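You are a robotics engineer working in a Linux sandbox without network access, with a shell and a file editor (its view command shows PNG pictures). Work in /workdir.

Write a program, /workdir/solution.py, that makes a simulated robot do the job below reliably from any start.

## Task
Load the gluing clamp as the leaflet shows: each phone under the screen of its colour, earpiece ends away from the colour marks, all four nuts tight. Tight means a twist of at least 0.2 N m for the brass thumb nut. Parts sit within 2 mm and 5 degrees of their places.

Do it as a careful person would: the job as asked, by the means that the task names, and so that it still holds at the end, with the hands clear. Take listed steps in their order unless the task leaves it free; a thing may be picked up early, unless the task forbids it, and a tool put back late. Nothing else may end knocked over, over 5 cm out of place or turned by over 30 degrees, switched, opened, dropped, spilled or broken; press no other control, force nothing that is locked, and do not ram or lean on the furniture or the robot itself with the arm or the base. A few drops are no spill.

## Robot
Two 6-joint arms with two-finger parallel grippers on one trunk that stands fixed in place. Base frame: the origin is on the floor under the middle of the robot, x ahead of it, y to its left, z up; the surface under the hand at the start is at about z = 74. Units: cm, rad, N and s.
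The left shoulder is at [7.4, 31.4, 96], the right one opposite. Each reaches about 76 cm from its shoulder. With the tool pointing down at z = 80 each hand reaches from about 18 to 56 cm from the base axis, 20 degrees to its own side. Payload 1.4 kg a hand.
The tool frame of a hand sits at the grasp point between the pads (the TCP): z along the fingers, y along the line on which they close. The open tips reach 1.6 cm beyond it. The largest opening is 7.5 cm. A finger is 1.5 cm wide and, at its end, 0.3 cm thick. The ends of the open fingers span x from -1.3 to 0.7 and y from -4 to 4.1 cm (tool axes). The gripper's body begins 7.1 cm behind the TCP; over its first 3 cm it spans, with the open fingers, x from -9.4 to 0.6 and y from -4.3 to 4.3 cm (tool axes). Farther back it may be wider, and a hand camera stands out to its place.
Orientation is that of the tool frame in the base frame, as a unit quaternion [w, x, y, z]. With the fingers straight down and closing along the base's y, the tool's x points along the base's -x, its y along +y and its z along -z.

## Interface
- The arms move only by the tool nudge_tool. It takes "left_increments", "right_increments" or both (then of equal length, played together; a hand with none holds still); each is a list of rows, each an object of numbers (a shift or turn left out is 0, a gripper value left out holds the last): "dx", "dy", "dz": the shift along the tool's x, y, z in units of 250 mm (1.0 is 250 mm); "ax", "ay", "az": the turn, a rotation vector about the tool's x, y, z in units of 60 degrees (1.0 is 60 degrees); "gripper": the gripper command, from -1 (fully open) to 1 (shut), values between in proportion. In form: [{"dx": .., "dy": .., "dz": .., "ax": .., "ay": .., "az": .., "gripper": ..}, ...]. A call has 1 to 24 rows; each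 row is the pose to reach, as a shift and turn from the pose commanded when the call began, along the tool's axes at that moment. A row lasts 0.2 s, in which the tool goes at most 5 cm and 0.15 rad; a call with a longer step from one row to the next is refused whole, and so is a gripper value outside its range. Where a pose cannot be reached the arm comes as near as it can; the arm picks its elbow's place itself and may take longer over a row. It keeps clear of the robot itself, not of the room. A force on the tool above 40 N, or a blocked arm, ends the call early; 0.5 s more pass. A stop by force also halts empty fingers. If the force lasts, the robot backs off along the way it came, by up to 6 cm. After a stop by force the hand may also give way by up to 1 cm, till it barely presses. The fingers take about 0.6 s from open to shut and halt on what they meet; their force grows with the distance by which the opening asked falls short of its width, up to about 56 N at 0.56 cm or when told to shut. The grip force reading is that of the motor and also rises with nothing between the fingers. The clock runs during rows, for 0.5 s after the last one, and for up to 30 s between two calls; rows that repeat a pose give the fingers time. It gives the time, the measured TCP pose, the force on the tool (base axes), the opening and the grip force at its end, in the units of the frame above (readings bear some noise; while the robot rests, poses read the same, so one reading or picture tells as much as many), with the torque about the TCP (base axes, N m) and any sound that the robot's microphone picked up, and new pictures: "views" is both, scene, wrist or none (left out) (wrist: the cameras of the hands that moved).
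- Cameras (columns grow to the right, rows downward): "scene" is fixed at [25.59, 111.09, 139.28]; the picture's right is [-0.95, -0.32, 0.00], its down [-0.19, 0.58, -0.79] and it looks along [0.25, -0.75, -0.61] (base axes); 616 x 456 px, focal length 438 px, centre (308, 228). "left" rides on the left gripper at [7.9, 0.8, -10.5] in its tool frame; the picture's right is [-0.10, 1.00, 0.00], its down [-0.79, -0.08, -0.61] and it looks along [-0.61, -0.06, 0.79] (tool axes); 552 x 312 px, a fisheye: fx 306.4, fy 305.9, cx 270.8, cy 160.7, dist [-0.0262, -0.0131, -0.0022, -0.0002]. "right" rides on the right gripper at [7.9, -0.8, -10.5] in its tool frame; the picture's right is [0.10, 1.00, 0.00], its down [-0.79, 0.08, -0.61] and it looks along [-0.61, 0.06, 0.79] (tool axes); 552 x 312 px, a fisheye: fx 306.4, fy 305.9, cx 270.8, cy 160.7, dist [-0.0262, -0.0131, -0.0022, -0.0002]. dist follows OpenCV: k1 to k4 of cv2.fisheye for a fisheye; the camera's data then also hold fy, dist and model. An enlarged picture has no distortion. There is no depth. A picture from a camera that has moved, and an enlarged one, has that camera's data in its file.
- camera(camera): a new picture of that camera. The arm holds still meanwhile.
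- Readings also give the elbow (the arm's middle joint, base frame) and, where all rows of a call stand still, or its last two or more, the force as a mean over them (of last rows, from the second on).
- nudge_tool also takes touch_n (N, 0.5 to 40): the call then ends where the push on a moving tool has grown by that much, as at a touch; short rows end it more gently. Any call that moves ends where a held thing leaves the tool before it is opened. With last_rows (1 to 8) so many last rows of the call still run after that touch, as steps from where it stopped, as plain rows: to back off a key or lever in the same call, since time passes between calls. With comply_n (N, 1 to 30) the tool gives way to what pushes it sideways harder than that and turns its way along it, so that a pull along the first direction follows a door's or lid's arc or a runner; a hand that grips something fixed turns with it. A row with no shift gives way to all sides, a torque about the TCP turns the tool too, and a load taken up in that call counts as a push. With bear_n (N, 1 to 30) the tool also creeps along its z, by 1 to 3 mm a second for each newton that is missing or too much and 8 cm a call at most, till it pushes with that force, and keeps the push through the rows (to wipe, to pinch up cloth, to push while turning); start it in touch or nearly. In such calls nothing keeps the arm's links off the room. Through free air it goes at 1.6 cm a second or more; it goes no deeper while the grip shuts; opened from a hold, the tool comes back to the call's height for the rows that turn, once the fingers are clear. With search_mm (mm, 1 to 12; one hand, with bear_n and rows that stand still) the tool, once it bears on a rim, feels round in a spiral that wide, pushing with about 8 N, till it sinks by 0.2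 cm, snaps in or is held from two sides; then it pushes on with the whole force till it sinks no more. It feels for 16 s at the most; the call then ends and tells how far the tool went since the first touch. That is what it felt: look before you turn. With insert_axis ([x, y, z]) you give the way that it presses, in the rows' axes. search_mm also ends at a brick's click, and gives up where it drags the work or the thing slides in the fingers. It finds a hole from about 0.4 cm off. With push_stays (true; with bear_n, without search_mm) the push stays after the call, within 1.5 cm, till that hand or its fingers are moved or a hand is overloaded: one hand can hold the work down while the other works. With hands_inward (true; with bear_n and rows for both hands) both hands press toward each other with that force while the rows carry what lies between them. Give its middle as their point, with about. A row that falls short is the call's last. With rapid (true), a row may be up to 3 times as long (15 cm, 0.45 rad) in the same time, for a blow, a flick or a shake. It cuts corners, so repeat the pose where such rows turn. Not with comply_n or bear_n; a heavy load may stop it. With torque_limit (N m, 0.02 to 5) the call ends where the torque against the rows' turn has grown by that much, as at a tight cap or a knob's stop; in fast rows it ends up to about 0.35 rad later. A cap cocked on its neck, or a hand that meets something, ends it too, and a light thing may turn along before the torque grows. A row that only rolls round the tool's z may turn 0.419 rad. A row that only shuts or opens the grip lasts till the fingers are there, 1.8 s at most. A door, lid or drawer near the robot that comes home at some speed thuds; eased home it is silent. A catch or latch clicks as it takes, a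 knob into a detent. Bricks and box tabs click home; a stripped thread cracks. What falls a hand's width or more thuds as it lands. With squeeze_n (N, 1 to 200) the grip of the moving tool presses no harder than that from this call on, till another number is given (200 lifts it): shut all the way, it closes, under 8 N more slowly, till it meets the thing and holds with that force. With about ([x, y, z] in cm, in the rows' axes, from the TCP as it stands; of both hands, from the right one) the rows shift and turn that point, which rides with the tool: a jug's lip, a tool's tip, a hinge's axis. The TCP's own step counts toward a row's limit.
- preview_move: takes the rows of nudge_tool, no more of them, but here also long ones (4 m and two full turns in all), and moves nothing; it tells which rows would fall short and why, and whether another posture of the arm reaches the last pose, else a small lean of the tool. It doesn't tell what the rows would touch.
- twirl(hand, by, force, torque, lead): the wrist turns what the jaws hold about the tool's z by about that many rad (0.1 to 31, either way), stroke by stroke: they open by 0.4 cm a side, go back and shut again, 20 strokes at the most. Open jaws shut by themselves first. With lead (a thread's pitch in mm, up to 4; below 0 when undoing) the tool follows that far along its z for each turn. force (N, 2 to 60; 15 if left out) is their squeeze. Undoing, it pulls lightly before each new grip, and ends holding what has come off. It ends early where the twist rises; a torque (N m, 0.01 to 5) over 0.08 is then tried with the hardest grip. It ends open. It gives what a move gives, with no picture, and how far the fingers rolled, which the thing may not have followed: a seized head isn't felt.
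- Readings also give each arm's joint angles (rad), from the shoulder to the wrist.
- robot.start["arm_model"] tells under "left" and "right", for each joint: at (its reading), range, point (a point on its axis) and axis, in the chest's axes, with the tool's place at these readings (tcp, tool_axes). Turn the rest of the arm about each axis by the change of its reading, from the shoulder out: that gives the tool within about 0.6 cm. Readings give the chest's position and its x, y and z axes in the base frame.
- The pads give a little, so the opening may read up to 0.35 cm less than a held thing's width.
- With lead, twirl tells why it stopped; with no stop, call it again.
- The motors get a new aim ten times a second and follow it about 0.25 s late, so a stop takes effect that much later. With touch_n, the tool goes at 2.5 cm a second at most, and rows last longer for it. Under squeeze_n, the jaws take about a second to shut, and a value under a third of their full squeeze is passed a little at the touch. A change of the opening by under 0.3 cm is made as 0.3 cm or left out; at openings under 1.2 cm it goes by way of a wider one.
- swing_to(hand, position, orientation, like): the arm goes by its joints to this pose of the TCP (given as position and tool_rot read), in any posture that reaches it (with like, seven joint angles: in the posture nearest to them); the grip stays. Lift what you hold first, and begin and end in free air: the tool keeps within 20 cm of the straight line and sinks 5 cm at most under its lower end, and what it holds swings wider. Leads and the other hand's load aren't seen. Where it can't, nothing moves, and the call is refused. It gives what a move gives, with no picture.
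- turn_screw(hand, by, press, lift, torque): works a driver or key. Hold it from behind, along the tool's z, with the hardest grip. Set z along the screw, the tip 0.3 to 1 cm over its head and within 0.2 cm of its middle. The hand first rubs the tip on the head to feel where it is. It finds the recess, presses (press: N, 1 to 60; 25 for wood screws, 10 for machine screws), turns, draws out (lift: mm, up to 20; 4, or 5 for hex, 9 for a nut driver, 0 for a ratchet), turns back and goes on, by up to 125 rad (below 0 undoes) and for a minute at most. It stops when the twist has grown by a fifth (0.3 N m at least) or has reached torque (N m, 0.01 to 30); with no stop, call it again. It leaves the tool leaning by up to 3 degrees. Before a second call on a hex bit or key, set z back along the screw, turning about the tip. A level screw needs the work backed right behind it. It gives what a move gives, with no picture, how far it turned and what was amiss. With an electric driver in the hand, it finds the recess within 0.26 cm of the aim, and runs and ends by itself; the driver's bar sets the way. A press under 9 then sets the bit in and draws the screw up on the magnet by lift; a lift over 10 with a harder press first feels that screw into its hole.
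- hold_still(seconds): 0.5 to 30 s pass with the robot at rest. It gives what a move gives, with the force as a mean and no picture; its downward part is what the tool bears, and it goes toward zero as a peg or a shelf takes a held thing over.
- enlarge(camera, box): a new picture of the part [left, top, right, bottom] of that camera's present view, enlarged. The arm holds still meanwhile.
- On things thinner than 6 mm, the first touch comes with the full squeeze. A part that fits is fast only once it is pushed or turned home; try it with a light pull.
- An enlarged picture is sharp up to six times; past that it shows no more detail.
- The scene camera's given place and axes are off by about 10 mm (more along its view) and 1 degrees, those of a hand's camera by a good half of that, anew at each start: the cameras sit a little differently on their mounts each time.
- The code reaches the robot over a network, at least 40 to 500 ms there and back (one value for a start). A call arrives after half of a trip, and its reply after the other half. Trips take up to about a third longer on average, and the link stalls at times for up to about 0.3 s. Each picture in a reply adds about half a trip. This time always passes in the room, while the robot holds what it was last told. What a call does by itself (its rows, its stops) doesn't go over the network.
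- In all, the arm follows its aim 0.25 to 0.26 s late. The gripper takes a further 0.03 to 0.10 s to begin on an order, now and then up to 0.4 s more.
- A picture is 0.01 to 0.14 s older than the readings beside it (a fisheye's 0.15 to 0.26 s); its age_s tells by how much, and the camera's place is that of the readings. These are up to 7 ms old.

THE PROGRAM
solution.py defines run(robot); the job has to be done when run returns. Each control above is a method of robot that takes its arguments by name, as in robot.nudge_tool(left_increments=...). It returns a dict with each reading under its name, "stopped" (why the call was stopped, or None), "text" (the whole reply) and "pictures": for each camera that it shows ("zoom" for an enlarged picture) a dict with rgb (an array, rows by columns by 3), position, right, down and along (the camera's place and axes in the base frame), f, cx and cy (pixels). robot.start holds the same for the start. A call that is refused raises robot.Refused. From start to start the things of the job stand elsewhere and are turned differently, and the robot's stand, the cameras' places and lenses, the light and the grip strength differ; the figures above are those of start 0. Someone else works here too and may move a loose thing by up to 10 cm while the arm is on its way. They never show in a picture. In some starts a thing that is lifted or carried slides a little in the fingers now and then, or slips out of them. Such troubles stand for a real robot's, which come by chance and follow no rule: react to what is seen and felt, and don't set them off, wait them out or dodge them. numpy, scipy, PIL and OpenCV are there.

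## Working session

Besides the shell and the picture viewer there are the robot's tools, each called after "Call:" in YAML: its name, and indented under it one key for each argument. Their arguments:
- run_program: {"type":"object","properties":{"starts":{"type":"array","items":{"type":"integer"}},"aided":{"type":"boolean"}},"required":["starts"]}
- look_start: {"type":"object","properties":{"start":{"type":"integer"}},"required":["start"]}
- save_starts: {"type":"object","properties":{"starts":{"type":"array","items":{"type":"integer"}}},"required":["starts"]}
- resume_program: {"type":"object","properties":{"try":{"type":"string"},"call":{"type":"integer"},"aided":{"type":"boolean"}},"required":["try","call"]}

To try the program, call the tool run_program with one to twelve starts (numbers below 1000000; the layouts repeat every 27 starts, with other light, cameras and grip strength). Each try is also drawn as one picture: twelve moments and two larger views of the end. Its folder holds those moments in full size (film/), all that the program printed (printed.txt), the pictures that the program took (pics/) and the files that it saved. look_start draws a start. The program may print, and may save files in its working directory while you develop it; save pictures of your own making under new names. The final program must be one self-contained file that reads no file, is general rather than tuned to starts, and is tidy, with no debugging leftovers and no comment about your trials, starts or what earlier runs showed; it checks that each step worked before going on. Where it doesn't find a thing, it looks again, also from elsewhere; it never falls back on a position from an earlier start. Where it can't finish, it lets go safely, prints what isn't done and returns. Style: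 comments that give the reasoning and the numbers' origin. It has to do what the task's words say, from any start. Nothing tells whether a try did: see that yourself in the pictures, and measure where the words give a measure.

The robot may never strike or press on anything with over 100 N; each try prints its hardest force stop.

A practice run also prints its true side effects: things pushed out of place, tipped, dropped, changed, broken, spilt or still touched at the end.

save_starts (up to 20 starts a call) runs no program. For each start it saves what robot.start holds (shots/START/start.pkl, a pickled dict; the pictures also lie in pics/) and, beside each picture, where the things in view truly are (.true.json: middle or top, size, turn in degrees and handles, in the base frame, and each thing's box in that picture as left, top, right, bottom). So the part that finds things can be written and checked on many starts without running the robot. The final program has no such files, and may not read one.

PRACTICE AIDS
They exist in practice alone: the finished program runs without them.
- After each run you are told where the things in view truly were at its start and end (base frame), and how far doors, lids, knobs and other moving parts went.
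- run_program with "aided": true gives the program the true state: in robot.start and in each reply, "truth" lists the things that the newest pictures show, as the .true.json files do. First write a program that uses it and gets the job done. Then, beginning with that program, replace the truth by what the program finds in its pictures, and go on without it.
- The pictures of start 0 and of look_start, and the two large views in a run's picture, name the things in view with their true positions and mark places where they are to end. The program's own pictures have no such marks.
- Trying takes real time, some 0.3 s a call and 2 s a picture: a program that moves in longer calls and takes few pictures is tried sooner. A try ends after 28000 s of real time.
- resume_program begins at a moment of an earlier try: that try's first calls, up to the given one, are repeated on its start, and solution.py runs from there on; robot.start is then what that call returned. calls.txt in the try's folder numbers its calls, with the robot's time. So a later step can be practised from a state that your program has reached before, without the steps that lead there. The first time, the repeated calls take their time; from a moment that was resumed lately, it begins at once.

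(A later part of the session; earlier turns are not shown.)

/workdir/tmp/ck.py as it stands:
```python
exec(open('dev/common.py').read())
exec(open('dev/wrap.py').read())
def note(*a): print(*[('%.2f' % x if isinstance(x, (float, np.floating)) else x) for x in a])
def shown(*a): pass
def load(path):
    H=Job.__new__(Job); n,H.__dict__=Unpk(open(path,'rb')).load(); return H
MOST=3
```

```bash
cd /workdir && cat src/80_nuts* src/90_job* && cat dev/x6.py dev/wrap.py
```

```text
# ---------------------------------------------------------------- turning the nuts

NUT_DOWN = PHONE['gold'].thick + SCREEN['gold'].thick + PAD.thick + PLATEN.thick + BAR.thick + NUT.thick
TIGHT = 0.35  # N m: the 0.2 asked, and room for the error of a twist reckoned from the motors
AJAR = 3.9  # the opening between strokes


class Nuts(Hands):
    """The far nuts are out of reach of an upright hand, so a tilted one swings round the stud."""

    def stroke(self, nut, widest):
        """The hand's tilt, and its headings over the widest clockwise stroke that it can make round the nut."""
        arm, obstacles, ways = self.left, self.obstacles(nut), []
        centre = shift(*apply(self.bed.T, (*nut.seat[:2, 3], NUT_DOWN)))
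        yaws = arm.bearing(centre[:3, 3]) + np.arange(12, -13, -1) * 0.125
        for tilt in STEEP_TILTS:
            costs = np.array([self.pose_cost(arm, centre @ nut_pinch(1.0, yaw, tilt), AJAR, obstacles)
                              for yaw in yaws])
            ways += [(costs[i:j].max() + (tilt / 0.45) ** 2 + abs(i + j - 25) / 50 - 4 * np.log(j - i - 1), tilt, yaws[i:j])
                     for i in range(25) for j in range(i + 3, min(i + int(widest / 0.125), 24) + 2)]
        cost, tilt, yaws = min(ways, key=cost_of)
        if cost == np.inf:
            raise Trouble('the hand finds no room to turn a nut')
        note('STROKE', nut.seat[:3, 3], cost, tilt / DEG, (yaws[[0, -1]] - arm.bearing(centre[:3, 3])) / DEG)  # dev
        return tilt, yaws

    def spot_nut(self, nut):
        """Refreshes how far down its stud a nut is."""
        picture = self.left.look(CLOSE_UP)
        self.spot_bed(picture) or self.spot_bed(self.left.look())
        stud = np.sign(nut.seat[:2, 3]) * (STUD_U, STUD_V)
        seen = max((picture.sight(NUT, self.bed.T @ shift(*stud, nut.seat[2, 3] + w), 0.2, (0.1, 0.2, 0.01, 0.01))
                    for w in (0, -0.3, 0.3)), key=lambda s: s.share)
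        shown(picture, NUT, seen)  # dev
        note('NUT', seen.share, seen.count, (inv(self.bed.T) @ seen.T)[:3, 3] - (*stud, 0))  # dev
        if seen.share < 0.4:
            raise Trouble('a nut is not made out on its stud')
        nut.T, nut.seat = seen.T, inv(self.bed.T) @ seen.T

    def wind(self, nut, widest, squeeze, enough):
        """Turns a nut on till enough(twist) says so; the squeeze lets the fingers slip before harm is done.

        Returns the number of strokes.
        """
        arm, (tilt, yaws) = self.left, self.stroke(nut, widest)

        def grasp(yaw, depth=1.0):
            return shift(*nut.T[:3, 3]) @ nut_pinch(depth, yaw, tilt)

        def swing(yaws, depth=1.0):
            aims, _ = arm.lead([arm.solve(grasp(yaw, depth)) for yaw in yaws])
            arm.play(aims + aims[-1:] * 3)
            note('arc', gap(grasp(yaws[-1], depth), arm.T) * [1, 1, 1, 57, 57, 57], arm.reply['left_ft_force'], arm.reply['left_moment'], arm.opening)  # dev
            return arm.reply['left_moment'][2]
        self.travel(arm, arm.within_reach(lifted(grasp(yaws[0]), 3)), opening=AJAR)
        self.spot_nut(nut)
        arm.go(grasp(yaws[0]), speed=1.0)
        self.spot_nut(nut)
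        # A stroke with open fingers shows what the joints' own friction adds to the reading.
        idle = swing(yaws)
        for count in range(1, 60):
            swing(yaws[::-1])
            self.spot_nut(nut)
            arm.relax()
            arm.grip(0, squeeze)
            if not self.holds(arm, NUT):
                raise Trouble('the fingers missed a nut')
            # Aimed a little low, the hand sets the threads into each other and follows them.
            twist = swing(yaws, 1.12) - idle
            note('TWIST', count, squeeze, twist, arm.reply['left_grip_force'])  # dev
            arm.relax()
            arm.grip(AJAR)
            if enough(twist):
                self.withdraw(arm)
                return count
        raise Trouble('a nut does not get tight')

    def tighten(self):
        nuts = sorted((t for t in self.things if t.shape is NUT), key=lambda t: -t.seat[0, 3])
        for nut in nuts:
            self.wind(nut, 3.0, 10, lambda twist: twist > 0.15 or nut.seat[2, 3] < NUT_DOWN + 0.15)
            ckpt(self, 'run down')  # dev


# ---------------------------------------------------------------- the job

def leaflet():
    """The leaflet's steps: for each, the parts with their seats in the bed's frame."""
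    steps, w = [], 0.0
    for shapes in (PHONE, SCREEN, dict.fromkeys(COLOURS, PAD), dict.fromkeys(COLOURS, PLATEN)):
        w += shapes['gold'].thick
        steps.append([(shapes[colour], shift(0, NEST_V[colour], w)) for colour in COLOURS])
    steps.append([(BAR, flat(side * STUD_U, 0, w + BAR.thick, np.pi / 2)) for side in (-1, 1)])
    # A nut drops 0.8 cm over a stud's tip before the threads meet.
    steps.append([(NUT, shift(su * STUD_U, sv * STUD_V, STUD_TOP + NUT.thick - 0.8)) for su, sv in CORNERS[::-1]])
    return steps


STEPS = leaflet()
SEATS = [seat for step in STEPS for seat in step]


class Job(Nuts):
    """Decides what to do next from where the things are, so that a mishap is mended like any other state."""

    def seated(self, shape, seat):
        return next((t for t in self.things
                     if t.shape is shape and t.seat is not None and norm((t.seat - seat)[:2, 3]) < 1), None)

    def next_step(self):
        """The number of the first step that is not done, and its free seats."""
        for number, step in enumerate(STEPS):
            free = [(shape, seat) for shape, seat in step if not self.seated(shape, seat)]
            if free:
                return number, free
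        return len(STEPS), []

    def stray(self):
        """The topmost of the things that lie on the bed but not in their place."""
        return max((t for t in self.things if t.seat is None and self.bed.covers(t.T[:3, 3])),
                   key=lambda t: t.T[2, 3], default=None)

    def seat_for(self, thing, seats):
        return min((seat for shape, seat in seats if shape is thing.shape),
                   key=lambda seat: norm((self.bed.T @ seat - thing.T)[:2, 3]))

    def landing(self, shape, seat):
        """Where the hand has to bring a part: bars and nuts to the studs' tips."""
        return self.bed.T @ (lifted(seat, STUD_TOP + shape.thick - seat[2, 3]) if shape in (BAR, NUT) else seat)

    def clear(self, thing, T, margin):
        """Whether the thing would have that much room all round if it lay at T."""
        points = self.obstacles(thing)
        return not Thing(thing.shape, T).covers(points[points[:, 2] > T[2, 3] - thing.shape.thick + 0.3], margin).any()

    def free_spots(self, thing):
        """Poses, in groups by preference, to lay a thing down for a new hold: on a bare stand or on the mat."""
        shape = thing.shape
        yaws = np.arange(0, shape.period or 0.1, np.pi / 6)
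        if shape not in (BAR, NUT):
            yield [lifted(T, shape.thick - SCREEN['gold'].thick) @ turn(z=yaw) for T in self.stands
                   for yaw in yaws if abs(np.sin(yaw)) < 0.6]
        for us, vs in (((-13.5,), (0, 9, -9)), ((-14, -8, -3, 1), (20, -20)), ((-14, -8, -3), (25, -25, 31, -31))):
            yield [self.bed.T @ flat(u, v, shape.thick - BED.thick, yaw) for u in us for v in vs for yaw in yaws]

    def relay(self, thing, seat):
        """The cheapest (cost, arm, hold, spot) to a spot from which the left arm can finish, or None."""
        best, goal = (np.inf,), self.landing(thing.shape, seat)
        arms = [arm for arm in self.arms if self.best_hold(arm, thing, thing.T, thing.T)]
        least = self.best_hold(self.left, thing, goal, goal) if arms else None
        for spots in self.free_spots(thing) if least else ():
            for spot in spots:
                onward = self.clear(thing, spot, 1.5) and self.best_hold(self.left, thing, spot, goal)
                for arm in arms if onward and onward[0] < best[0] else ():
                    way = self.best_hold(arm, thing, thing.T, spot)
                    if way and way[0] + onward[0] < best[0]:
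                        best = way[0] + onward[0], arm, *way[1:]
            if best[0] < least[0] + 4:
                break
        return best if best[0] < np.inf else None

    def rake(self, thing):
        """The best (arm, way, end) to push a thing toward where it can be pinched with ease, or None."""
        arm, obstacles, start = self.nearer(thing.T[:3, 3]), self.obstacles(thing), flat(*thing.T[:3, 3], heading(thing.T))

        def tool(point, tilt, roll):
            point = apply(start, point - (0, 0, thing.shape.thick - 0.2))
            return pose(point) @ tool_axes(arm.bearing(point), tilt) @ turn(z=roll) @ shift(*-TIP)

        def awkwardness(T):
            # Where there is no hold yet, the nearer the wrist of a tilted one comes, the better.
            wrists = [apply(T @ pinch(0, -3, yaw, TILTS[-1]), -arm.chain.hand) for yaw in (0, np.pi)]
            beyond = norm((wrists - arm.chain.base)[:, :2]).min() - 53
            hold = self.best_hold(arm, thing, T, T) if beyond < 1 else None
            return min(hold[0], 12) if hold else 14 + max(beyond, 0)
        best = awkwardness(start), None
        for points, poses in shoves(thing.shape):
            # Rolled so that the fingers' flat side leads, the hand can tilt more and reach 5 cm farther.
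            sideways = (inv(tool(points[0], 0, 0)) @ start)[1, :3] @ (points[1] - points[0])
            rolled = [(tilt, np.sign(sideways) * np.pi / 2) for tilt in (43 * DEG, 49 * DEG, 55 * DEG)]
            for tilt, roll in [(tilt, 0) for tilt in STEEP_TILTS[2:]] + rolled * int(abs(sideways) > 1.2):
                way = [tool(point, tilt, roll) for point in points]
                costs = [self.pose_cost(arm, T, 0, obstacles) for T in way]
                if max(costs[:5]) < 1.5:
                    break
            for n in range(1, len(way)):
                end = start @ poses[n]
                if max(costs[:n + 1]) == np.inf or not self.clear(thing, end, min(0.8, 0.3 * n - 0.9)):
                    break
                if n % 2 and n > 1:
                    cost = awkwardness(end) + 0.1 * n + 0.2 * max(costs[:n + 1])
                    best = min(best, (cost, (arm, [inv(start) @ T for T in way[:n + 1]], poses[n])), key=cost_of)
        return best[1]

    def place(self, thing, seat, hold, end):
        note('PLAN', thing.shape.name, thing.T[:3, 3], 'to', seat[:3, 3], 'hold', hold[:3, 3], 180 - slope(hold) / DEG, 'roll', slope(end) / DEG)  # dev
        end = inv(self.bed.T) @ end
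        # A close look may show that a thing on the bed is in its place after all.
        if self.approach(self.left, thing, hold) and not (
                self.bed.covers(thing.T[:3, 3]) and self.check(self.left.look(CLOSE_UP), thing, seat)):
            self.take(self.left, thing, hold)
            self.put(self.left, thing, end, seat)

    def move(self, thing, arm, hold, spot):
        note('RELAY', arm.side, thing.shape.name, thing.T[:3, 3], 'to', spot[:3, 3], heading(spot) / DEG, 'hold', hold[:3, 3], 180 - slope(hold) / DEG)  # dev
        if self.approach(arm, thing, hold):
            self.take(arm, thing, hold)
            self.set_down(arm, thing, spot)

    def shove(self, thing, arm, way, end):
        note('RAKE', arm.side, thing.shape.name, thing.T[:3, 3], heading(thing.T) / DEG, 'by', gap(thing.T, thing.T @ end) * [1, 1, 1, 57, 57, 57], 'from', apply(way[0], TIP), len(way) - 1, 180 - slope(way[0]) / DEG)  # dev
        planned = thing.T
        self.look_at(thing)
        if norm(gap(planned, thing.T) * (1, 1, 0, 0, 0, 6)) < 1.2:
            self.push(arm, thing, way, end)
            self.look_at(thing)

    def next_things(self, free):
        """The things to deal with next, each with its seat, nearest first."""
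        wanted = [t for t in self.things if t.seat is None and any(t.shape is shape for shape, _ in free)]
        # What lies loose on the bed is in the way, and goes first.
        stray = self.stray()
        if stray:
            return [(stray, self.seat_for(stray, free if stray in wanted else SEATS))]
        return [(t, next(seat for shape, seat in free if shape is t.shape))
                for t in sorted(wanted, key=lambda t: norm((t.T - self.bed.T)[:2, 3]))]

    def advance(self, free):
        """Brings one thing to its seat, or else nearer to it."""
        shapes, pairs = [shape for shape, _ in free], self.next_things(free)
        ways = [(self.best_hold(self.left, t, t.T, self.landing(t.shape, seat)), t, seat)
                for t, seat in pairs if t.shape in shapes]
        direct = min(((way[0], t, seat, *way[1:]) for way, t, seat in ways if way), key=cost_of, default=(np.inf,))
        note('direct cost', direct[0])  # dev
        # An awkward hold is riskier than a second pick.
        for thing, seat in pairs if direct[0] > 2.5 else ():
            way = self.relay(thing, seat)
            if way and way[0] < direct[0] - 1:
                return self.move(thing, *way[1:])
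        if direct[0] < np.inf:
            return self.place(*direct[1:])
        if self.missing(shapes):
            self.search(shapes)
            if self.missing(shapes):
                raise Trouble(f'a {shapes[0].kind} is not found')
            return
        for thing, seat in pairs:
            if not thing.followed:
                # From afar it may have been seen wrongly.
                thing.followed = True
                return self.lose(thing)
            way = not self.bed.covers(thing.T[:3, 3]) and self.rake(thing)
            if way:
                return self.shove(thing, *way)
            thing.followed = False
        raise Trouble(f'no hold is found for the {pairs[0][0].shape.name}')

    def take(self, arm, thing, hold):
        """Picks a thing up; a screen leaves its stand behind as an obstacle."""
        self.pick(arm, thing, hold)
        place = self.load[2]
        if thing.shape.kind == 'screen' and abs(place[2, 3] - self.level - thing.shape.top) < 0.4 and not any(
                norm((place - T)[:2, 3]) < 3 for T in self.stands):
            self.stands.append(place)

    def recover(self):
        """Frees the hands: what is still held goes back to where it lay, what has fallen is looked for."""
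        if self.load:
            arm, thing, place = self.load
            try:
                if self.holds(arm, thing.shape):
                    self.withdraw(arm, 2)
                    self.set_down(arm, thing, place)
            except Trouble as trouble:
                print('While laying it back:', trouble)
        for arm in self.arms:
            with suppress(Trouble):
                if arm.T[2, 3] < self.level + 11:
                    arm.grip(min(arm.opening + 1.2, 7.5))
                    self.withdraw(arm, self.level + 12 - arm.T[2, 3])
        if self.load:
            thing, self.load = self.load[1], None
            self.lose(thing)

    def inspect(self):
        """Looks over the tops of the stacks. A part that seems out of place loses its seat and so gets a close look."""
        tops = [thing for thing in self.things if thing.seat is not None and thing.shape not in (BAR, NUT)
                and not any(t.covers(thing.T[:3, 3], 1) and (t.T - thing.T)[2, 3] > 0.1 for t in self.things)]
        for picture in self.tour(*self.view_of(apply(self.bed.T, (-1, 0, 2)), 22, 0)) if tops else ():
            for thing in tops if self.spot_bed(picture) else ():
                seen = picture.sight(thing.shape, thing.T, 0.3, LEVEL, self.over(thing))
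                miss = gap(thing.T, seen.T)
                note('INSPECT', thing.shape.name, seen.share, seen.colour, seen.cover, seen.count, miss * [1, 1, 1, 57, 57, 57])  # dev
                shown(picture, thing.shape, seen)  # dev
                if seen.cover > 0.35 and (seen.share < 0.4 or norm(miss[:2]) > 0.25 or abs(miss[5]) > 0.05):
                    thing.seat = None

    def load_bed(self):
        """Works till every part is in its seat."""
        furthest, doubt = 0, False
        for _ in range(120):
            number, free = self.next_step()
            ckpt(self, number)  # dev
            if number == STOP: return  # dev
            if number > furthest:
                furthest, doubt, self.failures = number, True, 0
            try:
                if doubt and not self.stray():
                    doubt = False
                    self.inspect()
                elif not free:
                    return
                else:
                    self.advance(free)
            except Trouble as trouble:
                print('Trying again:', trouble)
                note('TROUBLE', trouble)  # dev
                if self.failures > MOST: raise  # dev
                self.failures, doubt = self.failures + 1, True
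                self.recover()


def run(robot):
    job = Job(robot)
    job.survey()
    job.load_bed()
def experiment(robot):
    if RESUME: J = restore(Job)
    else:
        J = Job(robot); J.survey()
    J.load_bed()
    ckpt(J, 'loaded')
    J.tighten()
    nuts = sorted((t for t in J.things if t.shape is NUT), key=lambda t: -t.seat[0, 3])
    for squeeze, most, lim in ((10, 8, 0.12), (20, 4, 0.3), (30, 2, 0.5)):
        for nut in nuts:
            seen = []
            J.wind(nut, 1.3, squeeze, lambda tw: seen.append(tw) or len(seen) >= most or sum(t > lim for t in seen) >= 2)
        ckpt(J, 'round %d' % squeeze)
    J.park(J.left)


# ---- dev wrapper
import pickle, time, base64, zlib, sys, traceback, io
np.set_printoptions(suppress=True, precision=2, linewidth=220, floatmode='fixed')
LOG = None
NOTES = sys.stdout
RESUME = globals().get('RESUME')
STOP = None; MOST = 4
def note(*a):
    print('[%d %.0f]' % (LOG.n, LOG.t) if LOG else '', *[('%.2f' % x if isinstance(x, (float, np.floating)) else x) for x in a], file=NOTES, flush=True)
class Log:
    def __init__(s, robot):
        s.r = robot; s.L = []; s.start = robot.start; s.Refused = robot.Refused; s.n = 0; s.t = 0; s.seen = []; s.base = 0
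        s.add('start', {}, robot.start, 0)
    def add(s, n, k, r, dt):
        pics = {c: dict({a: b for a, b in p.items() if a != 'rgb'}, png=cv2.imencode('.jpg', np.asarray(p['rgb']), [1, 97, cv2.IMWRITE_JPEG_SAMPLING_FACTOR, 0x111111])[1]) for c, p in (r.get('pictures') or {}).items()}
        s.L.append((n, k, dict({a: b for a, b in r.items() if a not in ('pictures', 'text')}, real=dt), pics)); s.t = r.get('time_s', s.t)
    def __getattr__(s, n):
        if n.startswith('__'): raise AttributeError(n)
        f = getattr(s.r, n)
        def g(**k):
            t = time.time()
            try: r = f(**k)
            except s.Refused as e:
                note('REFUSED', n, e); s.n += 1; s.add(n, k, {}, 0); raise
            s.n += 1; s.add(n, k, r, time.time() - t); return r
        return g
    def save(s): pickle.dump(s.L, open('log.pkl', 'wb')); pickle.dump(s.seen, open('seen.pkl', 'wb'))
def shown(p, shape, seen): LOG.seen.append((p.n, shape.name, inv(p.T) @ seen.T, seen.share, inv(p.hand[0][1]) @ p.T, p.opening))
def all_shapes(): return {s.name: s for s in globals().values() if isinstance(s, Shape)} | {s.name: s for s in COUNT}
class Pk(pickle.Pickler):
    def persistent_id(s, o):
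        if isinstance(o, Shape): return ('shape', o.name)
        if isinstance(o, Log): return ('log', 0)
        if isinstance(o, type) and globals().get(o.__name__) is o and not o.__module__.startswith(('scipy', 'numpy')): return ('class', o.__name__)
        if isinstance(o, dict) and 'pictures' in o: return ('dict', {k: v for k, v in o.items() if k != 'pictures'})
class Unpk(pickle.Unpickler):
    def persistent_load(s, p): return all_shapes()[p[1]] if p[0] == 'shape' else LOG if p[0] == 'log' else globals()[p[1]] if p[0] == 'class' else p[1]
def ckpt(H, label=''):
    n = LOG.base + LOG.n
    with open('ck_%d.pkl' % n, 'wb') as f: Pk(f).dump((n, H.__dict__))
    note('CKPT', n, label)
def restore(cls):
    H = cls.__new__(cls); LOG.base, H.__dict__ = Unpk(io.BytesIO(zlib.decompress(base64.b64decode(RESUME)))).load(); return H
real_run = globals().get('run')
def run(robot):
    global LOG, NOTES
    NOTES = open('notes.txt', 'w')
    LOG = Log(robot); t = time.time(); c = time.process_time()
    try: (globals().get('experiment') or real_run)(LOG)
    except Exception as e: traceback.print_exc(file=NOTES); print('CRASH', repr(e))
    finally:
        note('END real %.0f cpu %.0f' % (time.time() - t, time.process_time() - c)); LOG.save()
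```

```bash
cd /workdir && cat src/30_vision*
```

```text
# ---------------------------------------------------------------- seeing

def luminance(c):
    return c @ np.array([0.3, 0.5, 0.2], np.float32)


# How much of a tint a colour has; an edge of that tint has more of it inside than outside.
TINTS = {
    'dark': lambda c: -luminance(c),
    'light': luminance,
    'black': lambda c: 0.5 * c.min(-1) - 1.5 * c.max(-1),
    'blue': lambda c: c[..., 2] - c[..., 0],
    'gold': lambda c: c[..., 0] - c[..., 2],
    'red': lambda c: c[..., 0] - 1.5 * c[..., 1],
    'orange': lambda c: np.minimum(c[..., 0] - c[..., 1], 3 * (c[..., 1] - c[..., 2])),
    'steel': lambda c: 2 * (c[..., 2] - c[..., 1]) + 0.5 * np.minimum(c[..., 1] - c[..., 0], 0),
}


def mat_colour(pictures):
    """The mat is the greenest of the large, bright, pale areas; it serves as the white balance."""
    c = np.vstack([p.rgb[::3, ::3].reshape(-1, 3) for p in pictures]).astype(float) + 1
    c = c[(c[:, 1] > 80) & (c.min(1) > 0.65 * c.max(1))]
    green = c[:, 1] / c[:, ::2].max(1)
    low, high = np.percentile(green, (70, 95))
    return np.median(c[(green >= low) & (green <= high)], axis=0)


def colour_classes(rgb, mat):
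    """Soft memberships, 0 to 1, by hue, saturation and brightness beside the mat's."""
    balanced = (rgb * (np.array([0.89, 1.0, 0.89]) / mat)).astype(np.float32)
    hue, sat, value = cv2.split(cv2.cvtColor(balanced, cv2.COLOR_RGB2HSV))

    def hues(low, high, soft=5):
        return ramp(np.abs(wrap(hue - (low + high) / 2, 360)), (high - low + soft) / 2, (high - low - soft) / 2)
    lit = ramp(value, 0.12, 0.22)
    # Blur thins a phone's rim, but leaves it a cast of over 0.11 where it is gold or blue.
    cast = (balanced[..., 2] - balanced[..., 0]) / (balanced[..., 2] + balanced[..., 0] + 0.02)
    return {
        'warm': ramp(cast, -0.04, -0.1),
        'cool': ramp(cast, 0.05, 0.11),
        'black': ramp(value, 0.52, 0.34) * ramp(sat * value, 0.24, 0.14),
        'dim': ramp(value / cv2.blur(value, (21, 21)).clip(0.05), 0.9, 0.65),
        'mat': ramp(balanced[..., 1] / balanced[..., ::2].mean(2).clip(0.01), 1.04, 1.09) * ramp(sat, 0.45, 0.3) * lit,
        'red': hues(-25, 5) * ramp(sat, 0.2, 0.35) * lit,
        'orange': hues(6, 25) * ramp(sat, 0.4, 0.55) * lit,
        'gold': hues(21, 60) * ramp(sat, 0.22, 0.38) * lit,
        'blue': hues(195, 245) * ramp(sat, 0.35, 0.5) * lit,
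        'brass': np.maximum(hues(30, 72) * ramp(sat, 0.25, 0.4) * lit, ramp(value, 1.35, 1.5)),
    }


class Sighting:
    """A fitted pose with its covariance, and the share and number of edge points that agree."""

    def __init__(self, T, spread, share=0.0, count=0):
        self.T, self.spread, self.share, self.count = T, spread, share, count
        self.colour = self.cover = self.merit = 0.0


class Picture:
    """A hand camera's picture. T is the camera's pose; `hand` lists (solid, pose) in the way."""

    def __init__(self, data, T=np.eye(4), mat=None, hand=()):
        self.rgb, self.T, self.mat, self.hand = np.asarray(data['rgb']), T, mat, list(hand)
        self.f = np.array([data['f'], data.get('fy') or data['f']], float)
        self.centre = np.array([data['cx'], data['cy']], float)
        self.lens = np.r_[data['dist'][::-1], 1] if data.get('model') == 'fisheye' else None
        self.smooth = cv2.GaussianBlur(self.rgb.astype(np.float32), (0, 0), 0.7)

    def pixel(self, points):
        X = apply(inv(self.T), points)
        if self.lens is None:
            return X[..., :2] / np.maximum(X[..., 2:], 1e-3) * self.f + self.centre
        r = np.maximum(norm(X[..., :2]), 1e-9)
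        angle = np.minimum(np.arctan2(r, X[..., 2]), 1.4)
        return X[..., :2] * (angle * np.polyval(self.lens, angle ** 2) / r)[..., None] * self.f + self.centre

    def ray(self, pixels):
        d = (pixels - self.centre) / self.f
        if self.lens is not None:
            angle = r = np.maximum(norm(d), 1e-9)
            for _ in range(10):
                angle = r / np.polyval(self.lens, angle ** 2)
            d = d * (np.tan(angle) / r)[..., None]
        return unit(np.c_[d, np.ones(len(d))]) @ self.T[:3, :3].T

    def ground(self, pixel, z):
        eye, ray = self.T[:3, 3], self.ray(np.array([pixel], float))[0]
        return eye + ray * (z - eye[2]) / min(ray[2], -0.3)

    def colours(self, pixels):
        """Pixel i covers i to i + 1 in the cameras' data, hence the half."""
        at = (pixels - 0.5).astype(np.float32)
        return cv2.remap(self.smooth, at[..., 0], at[..., 1], cv2.INTER_CUBIC, borderMode=cv2.BORDER_REPLICATE)

    def shows(self, points, others=()):
        pixels = self.pixel(points)
        seen = (pixels > 3).all(1) & (pixels < np.array(self.rgb.shape[1::-1]) - 4).all(1)
        for bodies, margin in ((self.hand, 0.15), (others, 0.06)):
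            for solid, T in bodies:
                back = inv(T)
                seen[seen] = ~solid.hides(apply(back, self.T[:3, 3]), apply(back, points[seen]), margin, 0.99)
        return seen

    def edges(self, shape, T, reach, others):
        """For each model edge point, the sight line to the best edge within `reach` rad across it."""
        eye = self.T[:3, 3]
        distance = norm(T[:3, 3] - eye)
        step = np.clip(min(6 * distance / self.f[0], 0.1 * shape.half[0]), 0.08, 0.3)
        blur = distance * max(3 / self.f[0], 1.5 * reach)
        points, along, out, tint = shape.edge_points(apply(inv(T), eye), step, blur)
        seen = self.shows(apply(T, points), others)
        if seen.sum() < 8:
            return None
        points, along, out, tint = points[seen], along[seen], out[seen], tint[seen]
        X, d = apply(T, points), along @ T[:3, :3].T
        across = unit(np.cross(X - eye, d))
        across *= np.sign((across * (out @ T[:3, :3].T)).sum(1))[:, None]
        at = self.pixel(X)
        tangent = unit(self.pixel(X + 1e-3 * d) - at)
        normal = tangent[:, ::-1] * (-1, 1)
        gain = ((self.pixel(X + 1e-4 * norm(X - eye)[:, None] * across) - at) * normal).sum(1) / 1e-4
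        normal *= np.sign(gain)[:, None]
        width = np.clip(reach * np.median(np.abs(gain)), 2, 45)
        offsets = np.arange(-int(width) - 3, int(width) + 4.0)
        profile = np.mean([self.colours((at + s * tangent)[:, None] + offsets[:, None] * normal[:, None])
                           for s in (-1.2, 0, 1.2)], axis=0)
        change = norm(profile[:, 2:] - profile[:, :-2])
        contrast = change.copy()
        for name in set(tint) - {'any'}:
            amount = TINTS[name](profile[tint == name])
            contrast[tint == name] = amount[:, :-2] - amount[:, 2:]
        contrast, middle, offsets = contrast[:, 1:-1], change[:, 1:-1], offsets[2:-2]
        # An edge is a peak of colour change with the right sense, above the grain of 4 grey levels.
        peak = (middle >= change[:, :-2]) & (middle > change[:, 2:]) & (contrast > np.maximum(4, 0.2 * middle))
        merit = peak * np.sqrt(np.abs(contrast)) * np.exp(-0.5 * (offsets / width) ** 2)
        i, j = np.arange(len(at)), merit.argmax(1)
        a, b, c = change[i, j], change[i, j + 1], change[i, j + 2]
        offset = offsets[j] + np.clip(0.5 * (a - c) / np.minimum(a - 2 * b + c, -1e-6), -0.5, 0.5)
        weight = (merit[i, j] > 0) * np.clip(contrast[i, j] / 15, 0, 1)
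        return points, along, self.ray(at + offset[:, None] * normal), np.abs(gain), weight

    def colour_score(self, shape, T, others):
        """Agreement of the patches with their colour classes, -1 to 1, and the share of them in view."""
        total, weights, cover = 0.0, 1e-9, []
        for colour, weight, points in shape.patches:
            points = apply(T, points)
            seen = self.shows(points, others)
            cover.append(seen.mean())
            if seen.any() and colour != 'dim':
                member = colour_classes(self.colours(self.pixel(points[seen])[None]), self.mat)[colour]
                total += weight * seen.mean() * (2 * member.mean() - 1)
                weights += abs(weight) * seen.mean()
        return total / weights, np.mean(cover)

    def right_way_round(self, shape, T, others):
        """Above 0 where a screen's slot and button are at the ends where the pose has them, below 0 if swapped."""
        a, b = shape.half
        u, v = np.meshgrid(np.linspace(0.78 * a, 0.98 * a, 20), np.linspace(-0.6 * b, 0.6 * b, 45))
        slot = np.hypot(u - 0.886 * a, (np.abs(v) - 0.24 * b).clip(0))
        ring = np.hypot(u - 0.879 * a, v) - 0.15 * b
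        score = 0.0
        for end in (-1, 1):
            points = apply(T, np.stack([end * u, v, 0 * u], -1))
            if self.shows(points.reshape(-1, 3), others).all():
                colours = self.colours(self.pixel(points))
                # The edges across the screen drop out with the median along them.
                ink = norm(colours - np.median(colours, axis=0)).astype(np.float32)
                fits = [cv2.matchTemplate(ink, np.exp(-(d[2:-2, 2:-2] / 0.12) ** 2).astype(np.float32),
                                          cv2.TM_CCOEFF_NORMED).max() for d in (slot, ring)]
                score += end * (fits[0] - fits[1])
        return score

    def sight(self, shape, T, reach, trust, others=()):
        found = fit([self], shape, T, reach, trust, others)
        found.colour, found.cover = self.colour_score(shape, found.T, others)
        found.merit = (found.share + found.colour) / 2
        return found

    def polish(self, shape, seen, trust, others=()):
        """Parallel edges let a fit catch on the wrong ones, so a poor one is tried again from round about."""
        along = unit((seen.T - self.T)[:3, 3])
        for d in (0.4 * along, 0.25 * unit(np.cross(along, UP)), 0.2 * UP):
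            for sense in (1, -1) if seen.share < 0.82 else ():
                other = self.sight(shape, shift(*sense * d) @ seen.T, 0.2, trust, others)
                seen = other if other.share > seen.share + 0.03 else seen
        return seen

    def candidates(self, shape, plane, radius, most, others=(), yaws=None):
        """Poses in a plane where the shape's colour patches match best, best first."""
        cell, size = 0.3, norm(shape.half) + 1.7
        k, n = int(size / cell) + 1, int((radius + size) / cell) + 1
        axis = np.arange(-n, n + 1) * cell
        points = apply(plane, np.stack(np.meshgrid(axis, axis, 0), -1).reshape(-1, 3))
        seen = self.shows(points, others).reshape(len(axis), -1)
        classes = colour_classes(self.colours(self.pixel(points).reshape(len(axis), -1, 2)), self.mat)
        maps = {colour: ((2 * classes[colour] - 1) * seen).astype(np.float32) for colour, _, _ in shape.patches}
        if yaws is None:
            # Steps that move the far corner by about 0.6 cm.
            yaws = np.linspace(0, shape.period, int(shape.period * size / 0.7) + 1, endpoint=False)
        scores = np.zeros((len(yaws), 2 * (n - k) + 1, 2 * (n - k) + 1), np.float32)
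        for score, yaw in zip(scores, yaws):
            kernels = {colour: np.zeros((2 * k + 1, 2 * k + 1), np.float32) for colour in maps}
            for colour, weight, spots in shape.patches:
                column, row = (np.round(apply(turn(z=yaw), spots)[:, :2] / cell).astype(int) + k).T
                np.add.at(kernels[colour], (row, column), weight / len(spots))
            for colour in maps:
                score += cv2.matchTemplate(maps[colour], kernels[colour], cv2.TM_CCORR)
        best, which = scores.max(0) / sum(abs(w) for _, w, _ in shape.patches), scores.argmax(0)
        found = []
        while len(found) < most and best.max() > 0.3:
            row, column = map(int, np.unravel_index(best.argmax(), best.shape))
            found.append(plane @ flat(axis[column + k], axis[row + k], 0, yaws[which[row, column]]))
            cv2.circle(best, (column, row), int(min(2.5, 1.6 * shape.half.min()) / cell), -1, -1)
        return found


def fit(pictures, shape, T, reach, trust, others=()):
    """Moves the pose T till the shape's edges lie on those in the pictures.

    `reach` is how far off they may be at first, in cm. `trust` is the guess's spread: sideways and
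    in height in cm, in slope and in heading in rad.
    """
    guess, prior = T, np.diag(np.repeat(trust, (2, 1, 2, 1)) ** -2.0)
    angle = reach / norm(T[:3, 3] - pictures[0].T[:3, 3])
    while True:
        found = [(p, p.edges(shape, T, angle, others)) for p in pictures]
        found = [(np.tile(p.T[:3, 3], (len(e[0]), 1)), *e) for p, e in found if e]
        if not found:
            return Sighting(guess, np.linalg.inv(prior))
        eye, points, along, rays, gain, weight = map(np.concatenate, zip(*found))
        for i in range(6):
            X = apply(T, points)
            normal = unit(np.cross(rays, along @ T[:3, :3].T)) * (gain / norm(X - eye))[:, None]
            error = (normal * (X - eye)).sum(1)
            J = np.c_[normal, np.cross(X - T[:3, 3], normal)]
            # Points that disagree lose their say as the limit, in pixels, shrinks.
            limit = np.maximum(0.6 * 0.7 ** i * angle * gain, 0.6)
            w = weight / (1 + (error / limit) ** 2) ** 2 / (2 * limit) ** 2
            spread = np.linalg.inv(J.T @ (J * w[:, None]) + prior)
            T = moved(T, -spread @ (J.T @ (w * error) + prior @ gap(guess, T)))
        if angle < 0.005:
            good = (weight > 0) & (np.abs(error) < np.maximum(1.0, 0.025 * gain / norm(X - eye)))
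            return Sighting(T, spread, good.mean(), good.sum())
        angle /= 2
```

```bash
cd /workdir && ls runs/022_start7 | head -30 | tr '\n' ' '; echo; grep -n "CKPT" runs/022_start7/notes.txt | tail -8; grep -E "STROKE|TWIST|NUT |arc|CKPT|Trouble|END" runs/022_start7/notes.txt | tail -75 | cut -c1-150; cat runs/022_start7/printed.txt | tail -20 | cut -c1-600
```

```text
calls.txt ck_1017.pkl ck_108.pkl ck_1137.pkl ck_1278.pkl ck_129.pkl ck_146.pkl ck_148.pkl ck_165.pkl ck_167.pkl ck_201.pkl ck_203.pkl ck_237.pkl ck_274.pkl ck_349.pkl ck_352.pkl ck_354.pkl ck_379.pkl ck_408.pkl ck_412.pkl ck_424.pkl ck_436.pkl ck_46.pkl ck_476.pkl ck_478.pkl ck_513.pkl ck_533.pkl ck_567.pkl ck_587.pkl ck_620.pkl 
1507:[823 1459] CKPT 823 5
1567:[856 1512] CKPT 856 5
1627:[890 1572] CKPT 890 6
1633:[892 1574] CKPT 892 6
1634:[892 1574] CKPT 892 loaded
1709:[1017 1866] CKPT 1017 run down
1800:[1137 2136] CKPT 1137 run down
1887:[1278 2462] CKPT 1278 run down
[1229 2352] TWIST 9 10 0.04 9.80
[1233 2361] arc [ 0.06  0.07  0.10 -0.38 -0.16  0.01] [5.2, 0.1, -1.0] [0.03, 0.06, -0.06] 3.93
[1234 2361] NUT 0.89 113 [ 0.10 -0.07  5.20]
[1238 2373] arc [ 0.22 -0.27  0.30 -0.19 -0.49 -0.06] [5.2, -1.6, 0.1] [-0.03, 0.03, 0.08] 2.38
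[1238 2373] TWIST 10 10 0.05 10.60
[1242 2383] arc [ 0.13  0.18  0.14 -0.43 -0.12  0.06] [4.4, 0.5, 0.1] [0.04, 0.07, -0.06] 3.86
[1243 2383] NUT 0.91 116 [ 0.05 -0.11  5.11]
[1247 2394] arc [ 0.24 -0.22  0.31 -0.15 -0.58 -0.13] [2.7, -0.8, 0.6] [-0.01, -0.02, 0.08] 2.38
[1247 2394] TWIST 11 10 0.05 6.50
[1251 2404] arc [ 0.08  0.02  0.20 -0.35 -0.52 -0.16] [2.5, -0.3, -1.2] [0.02, 0.04, -0.04] 3.89
[1252 2404] NUT 0.94 118 [-0.01 -0.13  5.14]
[1256 2415] arc [ 0.22 -0.23  0.31 -0.22 -0.49  0.01] [3.2, -0.4, 0.9] [0.03, -0.08, 0.07] 2.44
[1256 2415] TWIST 12 10 0.04 9.30
[1260 2425] arc [ 0.10  0.03  0.13 -0.35 -0.41 -0.02] [4.9, 0.5, -1.2] [0.05, 0.04, -0.03] 3.93
[1262 2425] NUT 0.94 120 [-0.02 -0.10  5.15]
[1266 2437] arc [ 0.21 -0.21  0.28 -0.25 -0.61  0.02] [2.2, -0.3, -1.0] [-0.01, -0.06, 0.05] 2.51
[1266 2437] TWIST 13 10 0.02 12.40
[1270 2446] arc [ 0.15 -0.05  0.19 -0.47 -0.02 -0.24] [4.3, -0.7, -0.8] [0.03, 0.04, -0.01] 3.89
[1271 2446] NUT 0.87 110 [ 0.09 -0.09  4.97]
[1275 2458] arc [ 0.24 -0.21  0.38 -0.21 -0.66  0.21] [3.8, -0.2, 0.7] [-0.01, -0.1, 0.11] 2.38
[1275 2458] TWIST 14 10 0.08 9.90
[1278 2462] CKPT 1278 run down
[1278 2462] STROKE [ -3.68 -13.25   5.73] -12.62 8.00 [ 85.94 -85.94]
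[1281 2471] NUT 0.94 121 [-0.06 -0.04  5.80]
[1283 2474] NUT 0.89 115 [-0.05 -0.02  5.75]
[1285 2482] arc [-0.10 -0.08  0.07 -0.40  0.12 -0.33] [5.9, -2.7, -0.5] [0.04, -0.01, 0.05] 3.86
[1287 2490] arc [-0.09 -0.03  0.10 -0.41  0.14 -0.02] [5.4, -3.3, 0.0] [-0.05, 0.04, -0.08] 3.86
[1288 2490] NUT 0.90 116 [-0.03 -0.00  5.73]
[1292 2501] arc [ 0.06 -0.10 -0.01 -0.58 -0.18 -0.01] [3.5, -0.5, -0.9] [0.02, -0.01, 0.13] 2.38
[1292 2501] TWIST 1 10 0.08 12.00
[1296 2511] arc [-0.17  0.04  0.14 -0.15  0.20 -0.08] [5.0, -2.7, 0.0] [-0.06, -0.05, -0.03] 3.86
[1297 2511] NUT 0.88 113 [-0.05 -0.05  5.66]
[1301 2522] arc [-0.04 -0.40  0.29 -1.07 -0.29 -0.28] [6.4, -2.4, -0.2] [0.03, 0.05, 0.08] 2.48
[1301 2522] TWIST 2 10 0.03 7.30
[1305 2532] arc [-0.07  0.05  0.07 -0.37  0.06 -0.28] [5.1, -3.3, -1.2] [-0.06, -0.02, -0.04] 3.89
[1306 2532] NUT 0.87 112 [-0.05 -0.05  5.60]
[1310 2543] arc [-0.02 -0.33  0.19 -1.08 -0.21  0.01] [5.1, -3.8, 0.2] [-0.01, -0.04, 0.12] 2.51
[1310 2543] TWIST 3 10 0.07 13.40
[1314 2553] arc [-0.22  0.15  0.04 -0.13  0.48 -0.03] [3.0, -1.4, 0.3] [-0.05, -0.06, -0.05] 3.93
[1315 2553] NUT 0.90 116 [-0.04 -0.04  5.52]
[1319 2565] arc [-0.14 -0.53  0.15 -1.00  0.01  0.00] [5.3, -3.7, 0.4] [-0.02, -0.06, 0.1] 2.41
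[1319 2565] TWIST 4 10 0.05 8.30
[1323 2574] arc [-0.24  0.20  0.08 -0.11  0.24 -0.03] [4.9, -3.0, -1.0] [-0.05, -0.01, -0.04] 3.93
[1324 2574] NUT 0.88 114 [-0.05 -0.05  5.49]
[1328 2586] arc [ 0.04 -0.19  0.23 -0.58 -0.41 -0.26] [6.3, -3.9, -0.4] [-0.02, -0.03, 0.12] 2.54
[1328 2586] TWIST 5 10 0.07 10.50
[1332 2596] arc [-0.10  0.04  0.09 -0.35  0.10 -0.03] [5.0, -2.4, -0.9] [-0.07, 0.0, -0.03] 3.93
[1333 2596] NUT 0.91 118 [-0.05 -0.06  5.45]
[1337 2608] arc [-0.06 -0.35  0.23 -0.91 -0.10  0.06] [5.7, -3.8, 0.0] [0.04, 0.04, 0.13] 2.41
[1337 2608] TWIST 6 10 0.08 12.10
[1341 2618] arc [-0.14  0.03  0.06 -0.41  0.30 -0.06] [4.3, -2.4, -0.3] [-0.09, 0.01, -0.01] 3.89
[1342 2618] NUT 0.89 115 [-0.04 -0.03  5.38]
[1346 2629] arc [-0.21 -0.73  0.26 -1.59  0.29  0.09] [5.4, -3.3, 0.9] [-0.06, -0.08, 0.13] 2.38
[1346 2629] TWIST 7 10 0.08 10.90
[1350 2638] arc [-0.16  0.11  0.05 -0.10  0.07 -0.01] [5.1, -2.5, -1.2] [-0.04, -0.02, -0.03] 3.89
[1351 2638] NUT 0.91 118 [-0.05 -0.05  5.35]
[1355 2650] arc [ 0.01 -0.29  0.18 -0.78 -0.32  0.07] [5.1, -2.5, -0.9] [-0.01, -0.04, 0.13] 2.51
[1355 2650] TWIST 8 10 0.08 12.60
[1359 2660] arc [-0.31  0.12  0.15 -0.11  0.44  0.09] [4.0, -1.9, -0.7] [-0.05, -0.01, -0.06] 3.93
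[1360 2660] NUT 0.91 117 [-0.04 -0.03  5.33]
[1364 2671] arc [ 0.03 -0.22  0.25 -1.00 -0.54  0.09] [5.1, -3.5, 0.3] [0.01, 0.05, 0.12] 2.51
[1364 2671] TWIST 9 10 0.07 11.60
[1368 2681] arc [-0.08  0.05  0.10 -0.40  0.13 -0.21] [4.3, -1.4, -0.8] [-0.02, 0.0, -0.07] 3.93
[1369 2681] NUT 0.90 116 [-0.06 -0.06  5.34]
[1373 2693] arc [ 0.05 -0.09  0.28 -0.45 -0.23  0.19] [3.9, -3.1, -2.3] [0.01, -0.07, 0.07] 2.54
[1373 2693] TWIST 10 10 0.02 11.00
[1377 2702] arc [-0.15  0.09  0.04 -0.15 -0.01 -0.15] [5.1, -3.1, -1.3] [-0.05, 0.0, -0.06] 3.93
[1378 2702] NUT 0.92 119 [-0.06 -0.06  5.33]
[1382 2714] arc [-0.08 -0.39  0.17 -0.94  0.05  0.44] [5.8, -3.5, -0.7] [-0.02, -0.05, 0.12] 2.44
[1382 2714] TWIST 11 10 0.07 12.70
[1386 2724] arc [-0.23  0.21 -0.03 -0.05  0.40 -0.03] [4.6, -2.0, -0.2] [-0.09, 0.0, -0.06] 3.86
[1387 2724] NUT 0.90 116 [-0.05 -0.05  5.32]
    raise Trouble(f'the {self.side} arm stopped: {fault}')
<run_path>.Trouble: the left arm stopped: stopped in row 22 (left hand): the held thing left the tool; the commanded pose is now the measured one
[1390 2733] END real 3830 cpu 214
Trying again: the left arm stopped: stopped in row 6 (left hand): the held thing left the tool; the commanded pose is now the measured one
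Trying again: the fingers did not get down beside the blue phone
CRASH Trouble('the left arm stopped: stopped in row 22 (left hand): the held thing left the tool; the commanded pose is now the measured one')
```

```bash
cd /workdir && cat tools/build.sh tools/n.sh tools/ed.py; cat tmp/plan.py; ls runs/022*/ -d; cat runs/022_start7/calls.txt | sed -n '1130,1140p' | cut -c1-200
```

```text
#!/bin/bash
# [CK=runs/x/ck_N.pkl] build.sh [experiment.py] : dev build;  build.sh final : final build
cd /workdir
if [ "$1" = final ]; then cat src/[0-9]*.py | grep -v '# dev$' > solution.py
else ( cat src/[0-9]*.py; [ -n "$CK" ] && python3 -c "import sys,zlib,base64;print('RESUME =',base64.b64encode(zlib.compress(open(sys.argv[1],'rb').read())))" $CK; cat dev/wrap.py "$@" ) > solution.py; fi
python3 -m py_compile solution.py && wc -l solution.py
#!/bin/bash
# n.sh RUN [from to] : notes without the bulk
f=/workdir/runs/$1/notes.txt
if [ -z "$2" ]; then grep -E "PLAN|RELAY|RAKE|TROUBLE|END|Error|STROKE" $f | cut -c1-${W:-130}
else awk -v a=$2 -v b=$3 '/^\[[0-9]+ [0-9]+\]/{n=substr($1,2)+0} n>=a&&n<=b' $f | grep -vE "${X:-spot\?|pulse|CKPT| go (left|right)}" | cut -c1-${W:-150}; fi
def P(n):
    import glob
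    return glob.glob(f'/workdir/src/{n}*.py')[0] if isinstance(n,int) else n
def sub(path, old, new):
    path=P(path); s=open(path).read(); assert s.count(old)==1,(path,old[:60],s.count(old)); open(path,'w').write(s.replace(old,new))
def cut(path, a, b, new):
    path=P(path); s=open(path).read(); assert s.count(a)==1,(path,a[:60],s.count(a)); i=s.index(a); j=s.index(b,i) if b else len(s); open(path,'w').write(s[:i]+new+s[j:])
exec(open('tmp/ck.py').read())
np.set_printoptions(precision=1,floatmode='fixed')
def ckpt(*a): pass
class R: pass
class M(Job):
    def approach(s,*a): return True
    def take(s,arm,t,hold):
        if t.shape.kind=='screen' and not any(norm((t.T-T)[:2,3])<3 for T in s.stands): s.stands.append(t.T)
    def put(s,arm,t,end,seat):
        if t.shape is BAR and not s.drawn:
            l=min(STUD_U - apply(inv(s.bed.T), arm.chain.base)[0] - 51,3.8)
            if l>1: s.drawn=l; s.move_bed(shift(-l)@s.bed.T); print('  drawn',l)
        t.seat=seat; t.T=s.bed.T@seat
    def set_down(s,arm,t,spot): t.T=spot
    def push(s,arm,t,way,end): t.T=t.T@end
    def look_at(s,t): pass
    def lose(s,t): print('  look',t.shape.name)
    def inspect(s): pass
    def look_at(s,t): pass
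    def search(s,*a): print('search')
    def recover(s): raise SystemExit
def truth(n):
    T={}
    for c in ['scene','left','right']:
        for t in json.load(open(f'shots/{n}/pics/000_{c}.true.json'))['things']: T[(t['name'],tuple(t['centre']))]=t
    return list(T.values())
def mock(n):
    r=R(); r.start=pickle.load(open(f'shots/{n}/start.pkl','rb')); J=M(r)
    for t in truth(n):
        w=t['name'].split(); col=[c for c in COLOURS if c in w]
        sh=BED if 'bed' in w else PHONE[col[0]] if 'phone' in w else SCREEN[col[0]] if 'screen' in w else PAD if 'pad' in w else PLATEN if 'platen' in w else BAR if 'bar' in w else NUT if 'nut' in w else None
        if sh is None: continue
        yaw=(t['yaw']+90+90*(sh is BAR))*DEG
        th=Thing(sh,flat(*t['centre'][:2],74+sh.top,yaw))
        if sh is NUT: th.T=shift(z=-.4)@th.T@turn(z=-yaw)@turn(y=-.8)
        if sh is BED: J.bed=th
        else: J.things.append(th)
    bx,by=J.bed.T[:2,3]
    while sum(t.shape is NUT for t in J.things)<4:
        th=Thing(NUT,flat(bx-J.random.uniform(21,25),by+J.random.uniform(-20,20),75.8))
        if J.clear(th,th.T,1.5): J.things.append(th)
    return J
if __name__=='__main__':
  quiet='q' in sys.argv
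  _n=note
  def note(*a):
    if not(quiet and (a[0]=='PLAN' and a[7]<30 and a[9]<3 or a[0]=='direct cost')): _n(*a,' %.0fs'%(time.time()-t0))
  for n in [a for a in sys.argv[1:] if a!='q']:
    J=mock(n); print('== start',n,J.bed.T[:2,3],[(t.shape.name,t.T[:2,3],round(heading(t.T)/DEG)) for t in J.things if t.shape is BAR],[s.name for s in J.missing(COUNT)]); t0=time.time()
    try: J.load_bed()
    except SystemExit: print('FAILED')
    else:
      for t in J.things:
        if t.shape is NUT: J.stroke(t,3.0)
runs/022_start0/
runs/022_start1/
runs/022_start12/
runs/022_start13/
runs/022_start3/
runs/022_start6/
runs/022_start7/
runs/022_start9/
1130 2122.9 s nudge_tool
1131 2123.2 s enlarge
1132 2124.3 s nudge_tool
1133 2126.0 s nudge_tool
1134 2131.2 s nudge_tool
1135 2132.1 s nudge_tool
1136 2133.2 s nudge_tool
1137 2135.6 s nudge_tool
1138 2141.3 s nudge_tool
1139 2145.2 s nudge_tool
1140 2145.4 s enlarge
```

```bash
cd /workdir && grep -E "STROKE|TWIST|NUT |CKPT" runs/022_start7/notes.txt | awk '/loaded/{f=1} f' | awk '{ if ($3=="NUT") printf "%s ", $NF; else if ($3=="STROKE") print "\n" $0; }'; echo; grep -E "STROKE|TWIST|NUT |arc|Trouble| go " runs/022_start0/notes.txt | awk '/STROKE/{f=1} f' | tail -22 | cut -c1-170; cat tools/calls.py
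```

```text
[892 1574] STROKE [ 3.57 13.29  5.76] -12.52 8.00 [ 85.94 -85.94]
5.84] 5.75] 5.75] 5.71] 5.64] 5.56] 5.52] 5.47] 5.39] 5.35] 5.29] 5.21] 5.17] 5.10] 5.06] 
[1017 1866] STROKE [  3.49 -13.24   5.76] -9.79 29.00 [ 57.30 -57.30]
5.71] 5.61] 5.61] 5.60] 5.55] 5.51] 5.49] 5.44] 5.40] 5.37] 5.31] 5.26] 5.23] 5.19] 5.15] 5.12] 5.09] 5.04] 
[1137 2136] STROKE [-3.64 13.31  5.77] -12.71 0.00 [ 85.94 -85.94]
5.67] 5.80] 5.83] 5.76] 5.62] 5.69] 5.59] 5.52] 5.48] 5.42] 5.34] 5.20] 5.11] 5.14] 5.15] 4.97] 
[1278 2462] STROKE [ -3.68 -13.25   5.73] -12.62 8.00 [ 85.94 -85.94]
5.80] 5.75] 5.73] 5.66] 5.60] 5.52] 5.49] 5.45] 5.38] 5.35] 5.33] 5.34] 5.33] 5.32] 
[875 1475] STROKE [ 3.56 13.29  5.77] -12.49 8.00 [ 85.94 -85.94]
[877 1482] go left [-0.33  1.05  0.73  1.30  1.68  1.53] miss [-0.06  0.42 -1.07  0.61 -0.11 -0.08] [0.09 0.05 0.12]
[878 1482] NUT 0.91 118 [ 0.07 -0.07  5.83]
[879 1485] go left [-0.33  1.07  0.80  1.21  1.68  1.53] miss [-0.04  0.12  0.67 -0.25 -0.10 -0.14] [-0.23 -0.07 -0.39]
[880 1485] NUT 0.84 109 [ 0.07 -0.06  5.78]
[882 1493] arc [ 0.25  0.05  0.27  0.02 -0.55 -0.02] [5.8, 2.0, -1.1] [0.04, -0.04, 0.03] 3.90
[884 1500] arc [ 0.27  0.04  0.24  0.08 -0.48 -0.03] [7.0, 2.7, -0.3] [-0.05, -0.05, -0.04] 3.90
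[885 1500] NUT 0.88 113 [ 0.03 -0.04  5.81]
[889 1511] arc [ 0.21 -0.15  0.54 -0.45 -0.51  0.32] [6.3, 2.0, 0.8] [0.02, 0.03, 0.06] 2.38
[889 1511] TWIST 1 10 0.03 10.90
[893 1520] arc [ 0.02 -0.07  0.26 -0.15  0.14 -0.03] [7.2, 1.5, 0.2] [0.0, 0.0, -0.04] 3.86
[894 1520] NUT 0.91 117 [ 0.06 -0.04  5.74]
[898 1532] arc [ 0.15 -0.12  0.30 -0.39 -0.14  0.04] [6.7, 2.6, 0.2] [0.03, 0.05, 0.08] 2.46
[898 1532] TWIST 2 10 0.05 10.40
[902 1541] arc [ 0.02 -0.03  0.26 -0.01  0.12 -0.09] [4.5, 1.7, 0.4] [-0.01, -0.02, -0.07] 3.94
[903 1541] NUT 0.98 126 [ 0.06 -0.06  5.69]
    raise Trouble('the fingers missed a nut')
<run_path>.Trouble: the fingers missed a nut
import sys,pickle,numpy as np
L=pickle.load(open(f'/workdir/runs/{sys.argv[1]}/log.pkl','rb'))
for i in range(int(sys.argv[2]),min(int(sys.argv[3])+1,len(L))):
    n,k,r,p=L[i]
    side='right' if 'right_increments' in k or k.get('hand')=='right' or k.get('camera')=='right' else 'left'
    rows=k.get(side+'_increments')
    o={a:b for a,b in k.items() if 'increments' not in a}
    s=f"{i} {n} t{r.get('time_s',0):.1f} real{r.get('real',0):.1f}"
    if rows: s+=f" rows{len(rows)} g={rows[-1].get('gripper')}"
    if side+'_position' in r: s+=f" p{r[side+'_position']} F{r[side+'_ft_force']} M{r[side+'_moment']} o{r[side+'_opening']} gf{r[side+'_grip_force']}"
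    extra={a:b for a,b in r.items() if not a.startswith(('left_','right_','chest')) and a not in('time_s','real') and b}
    print(s,o if n!='swing_to' else '',extra or '')
```

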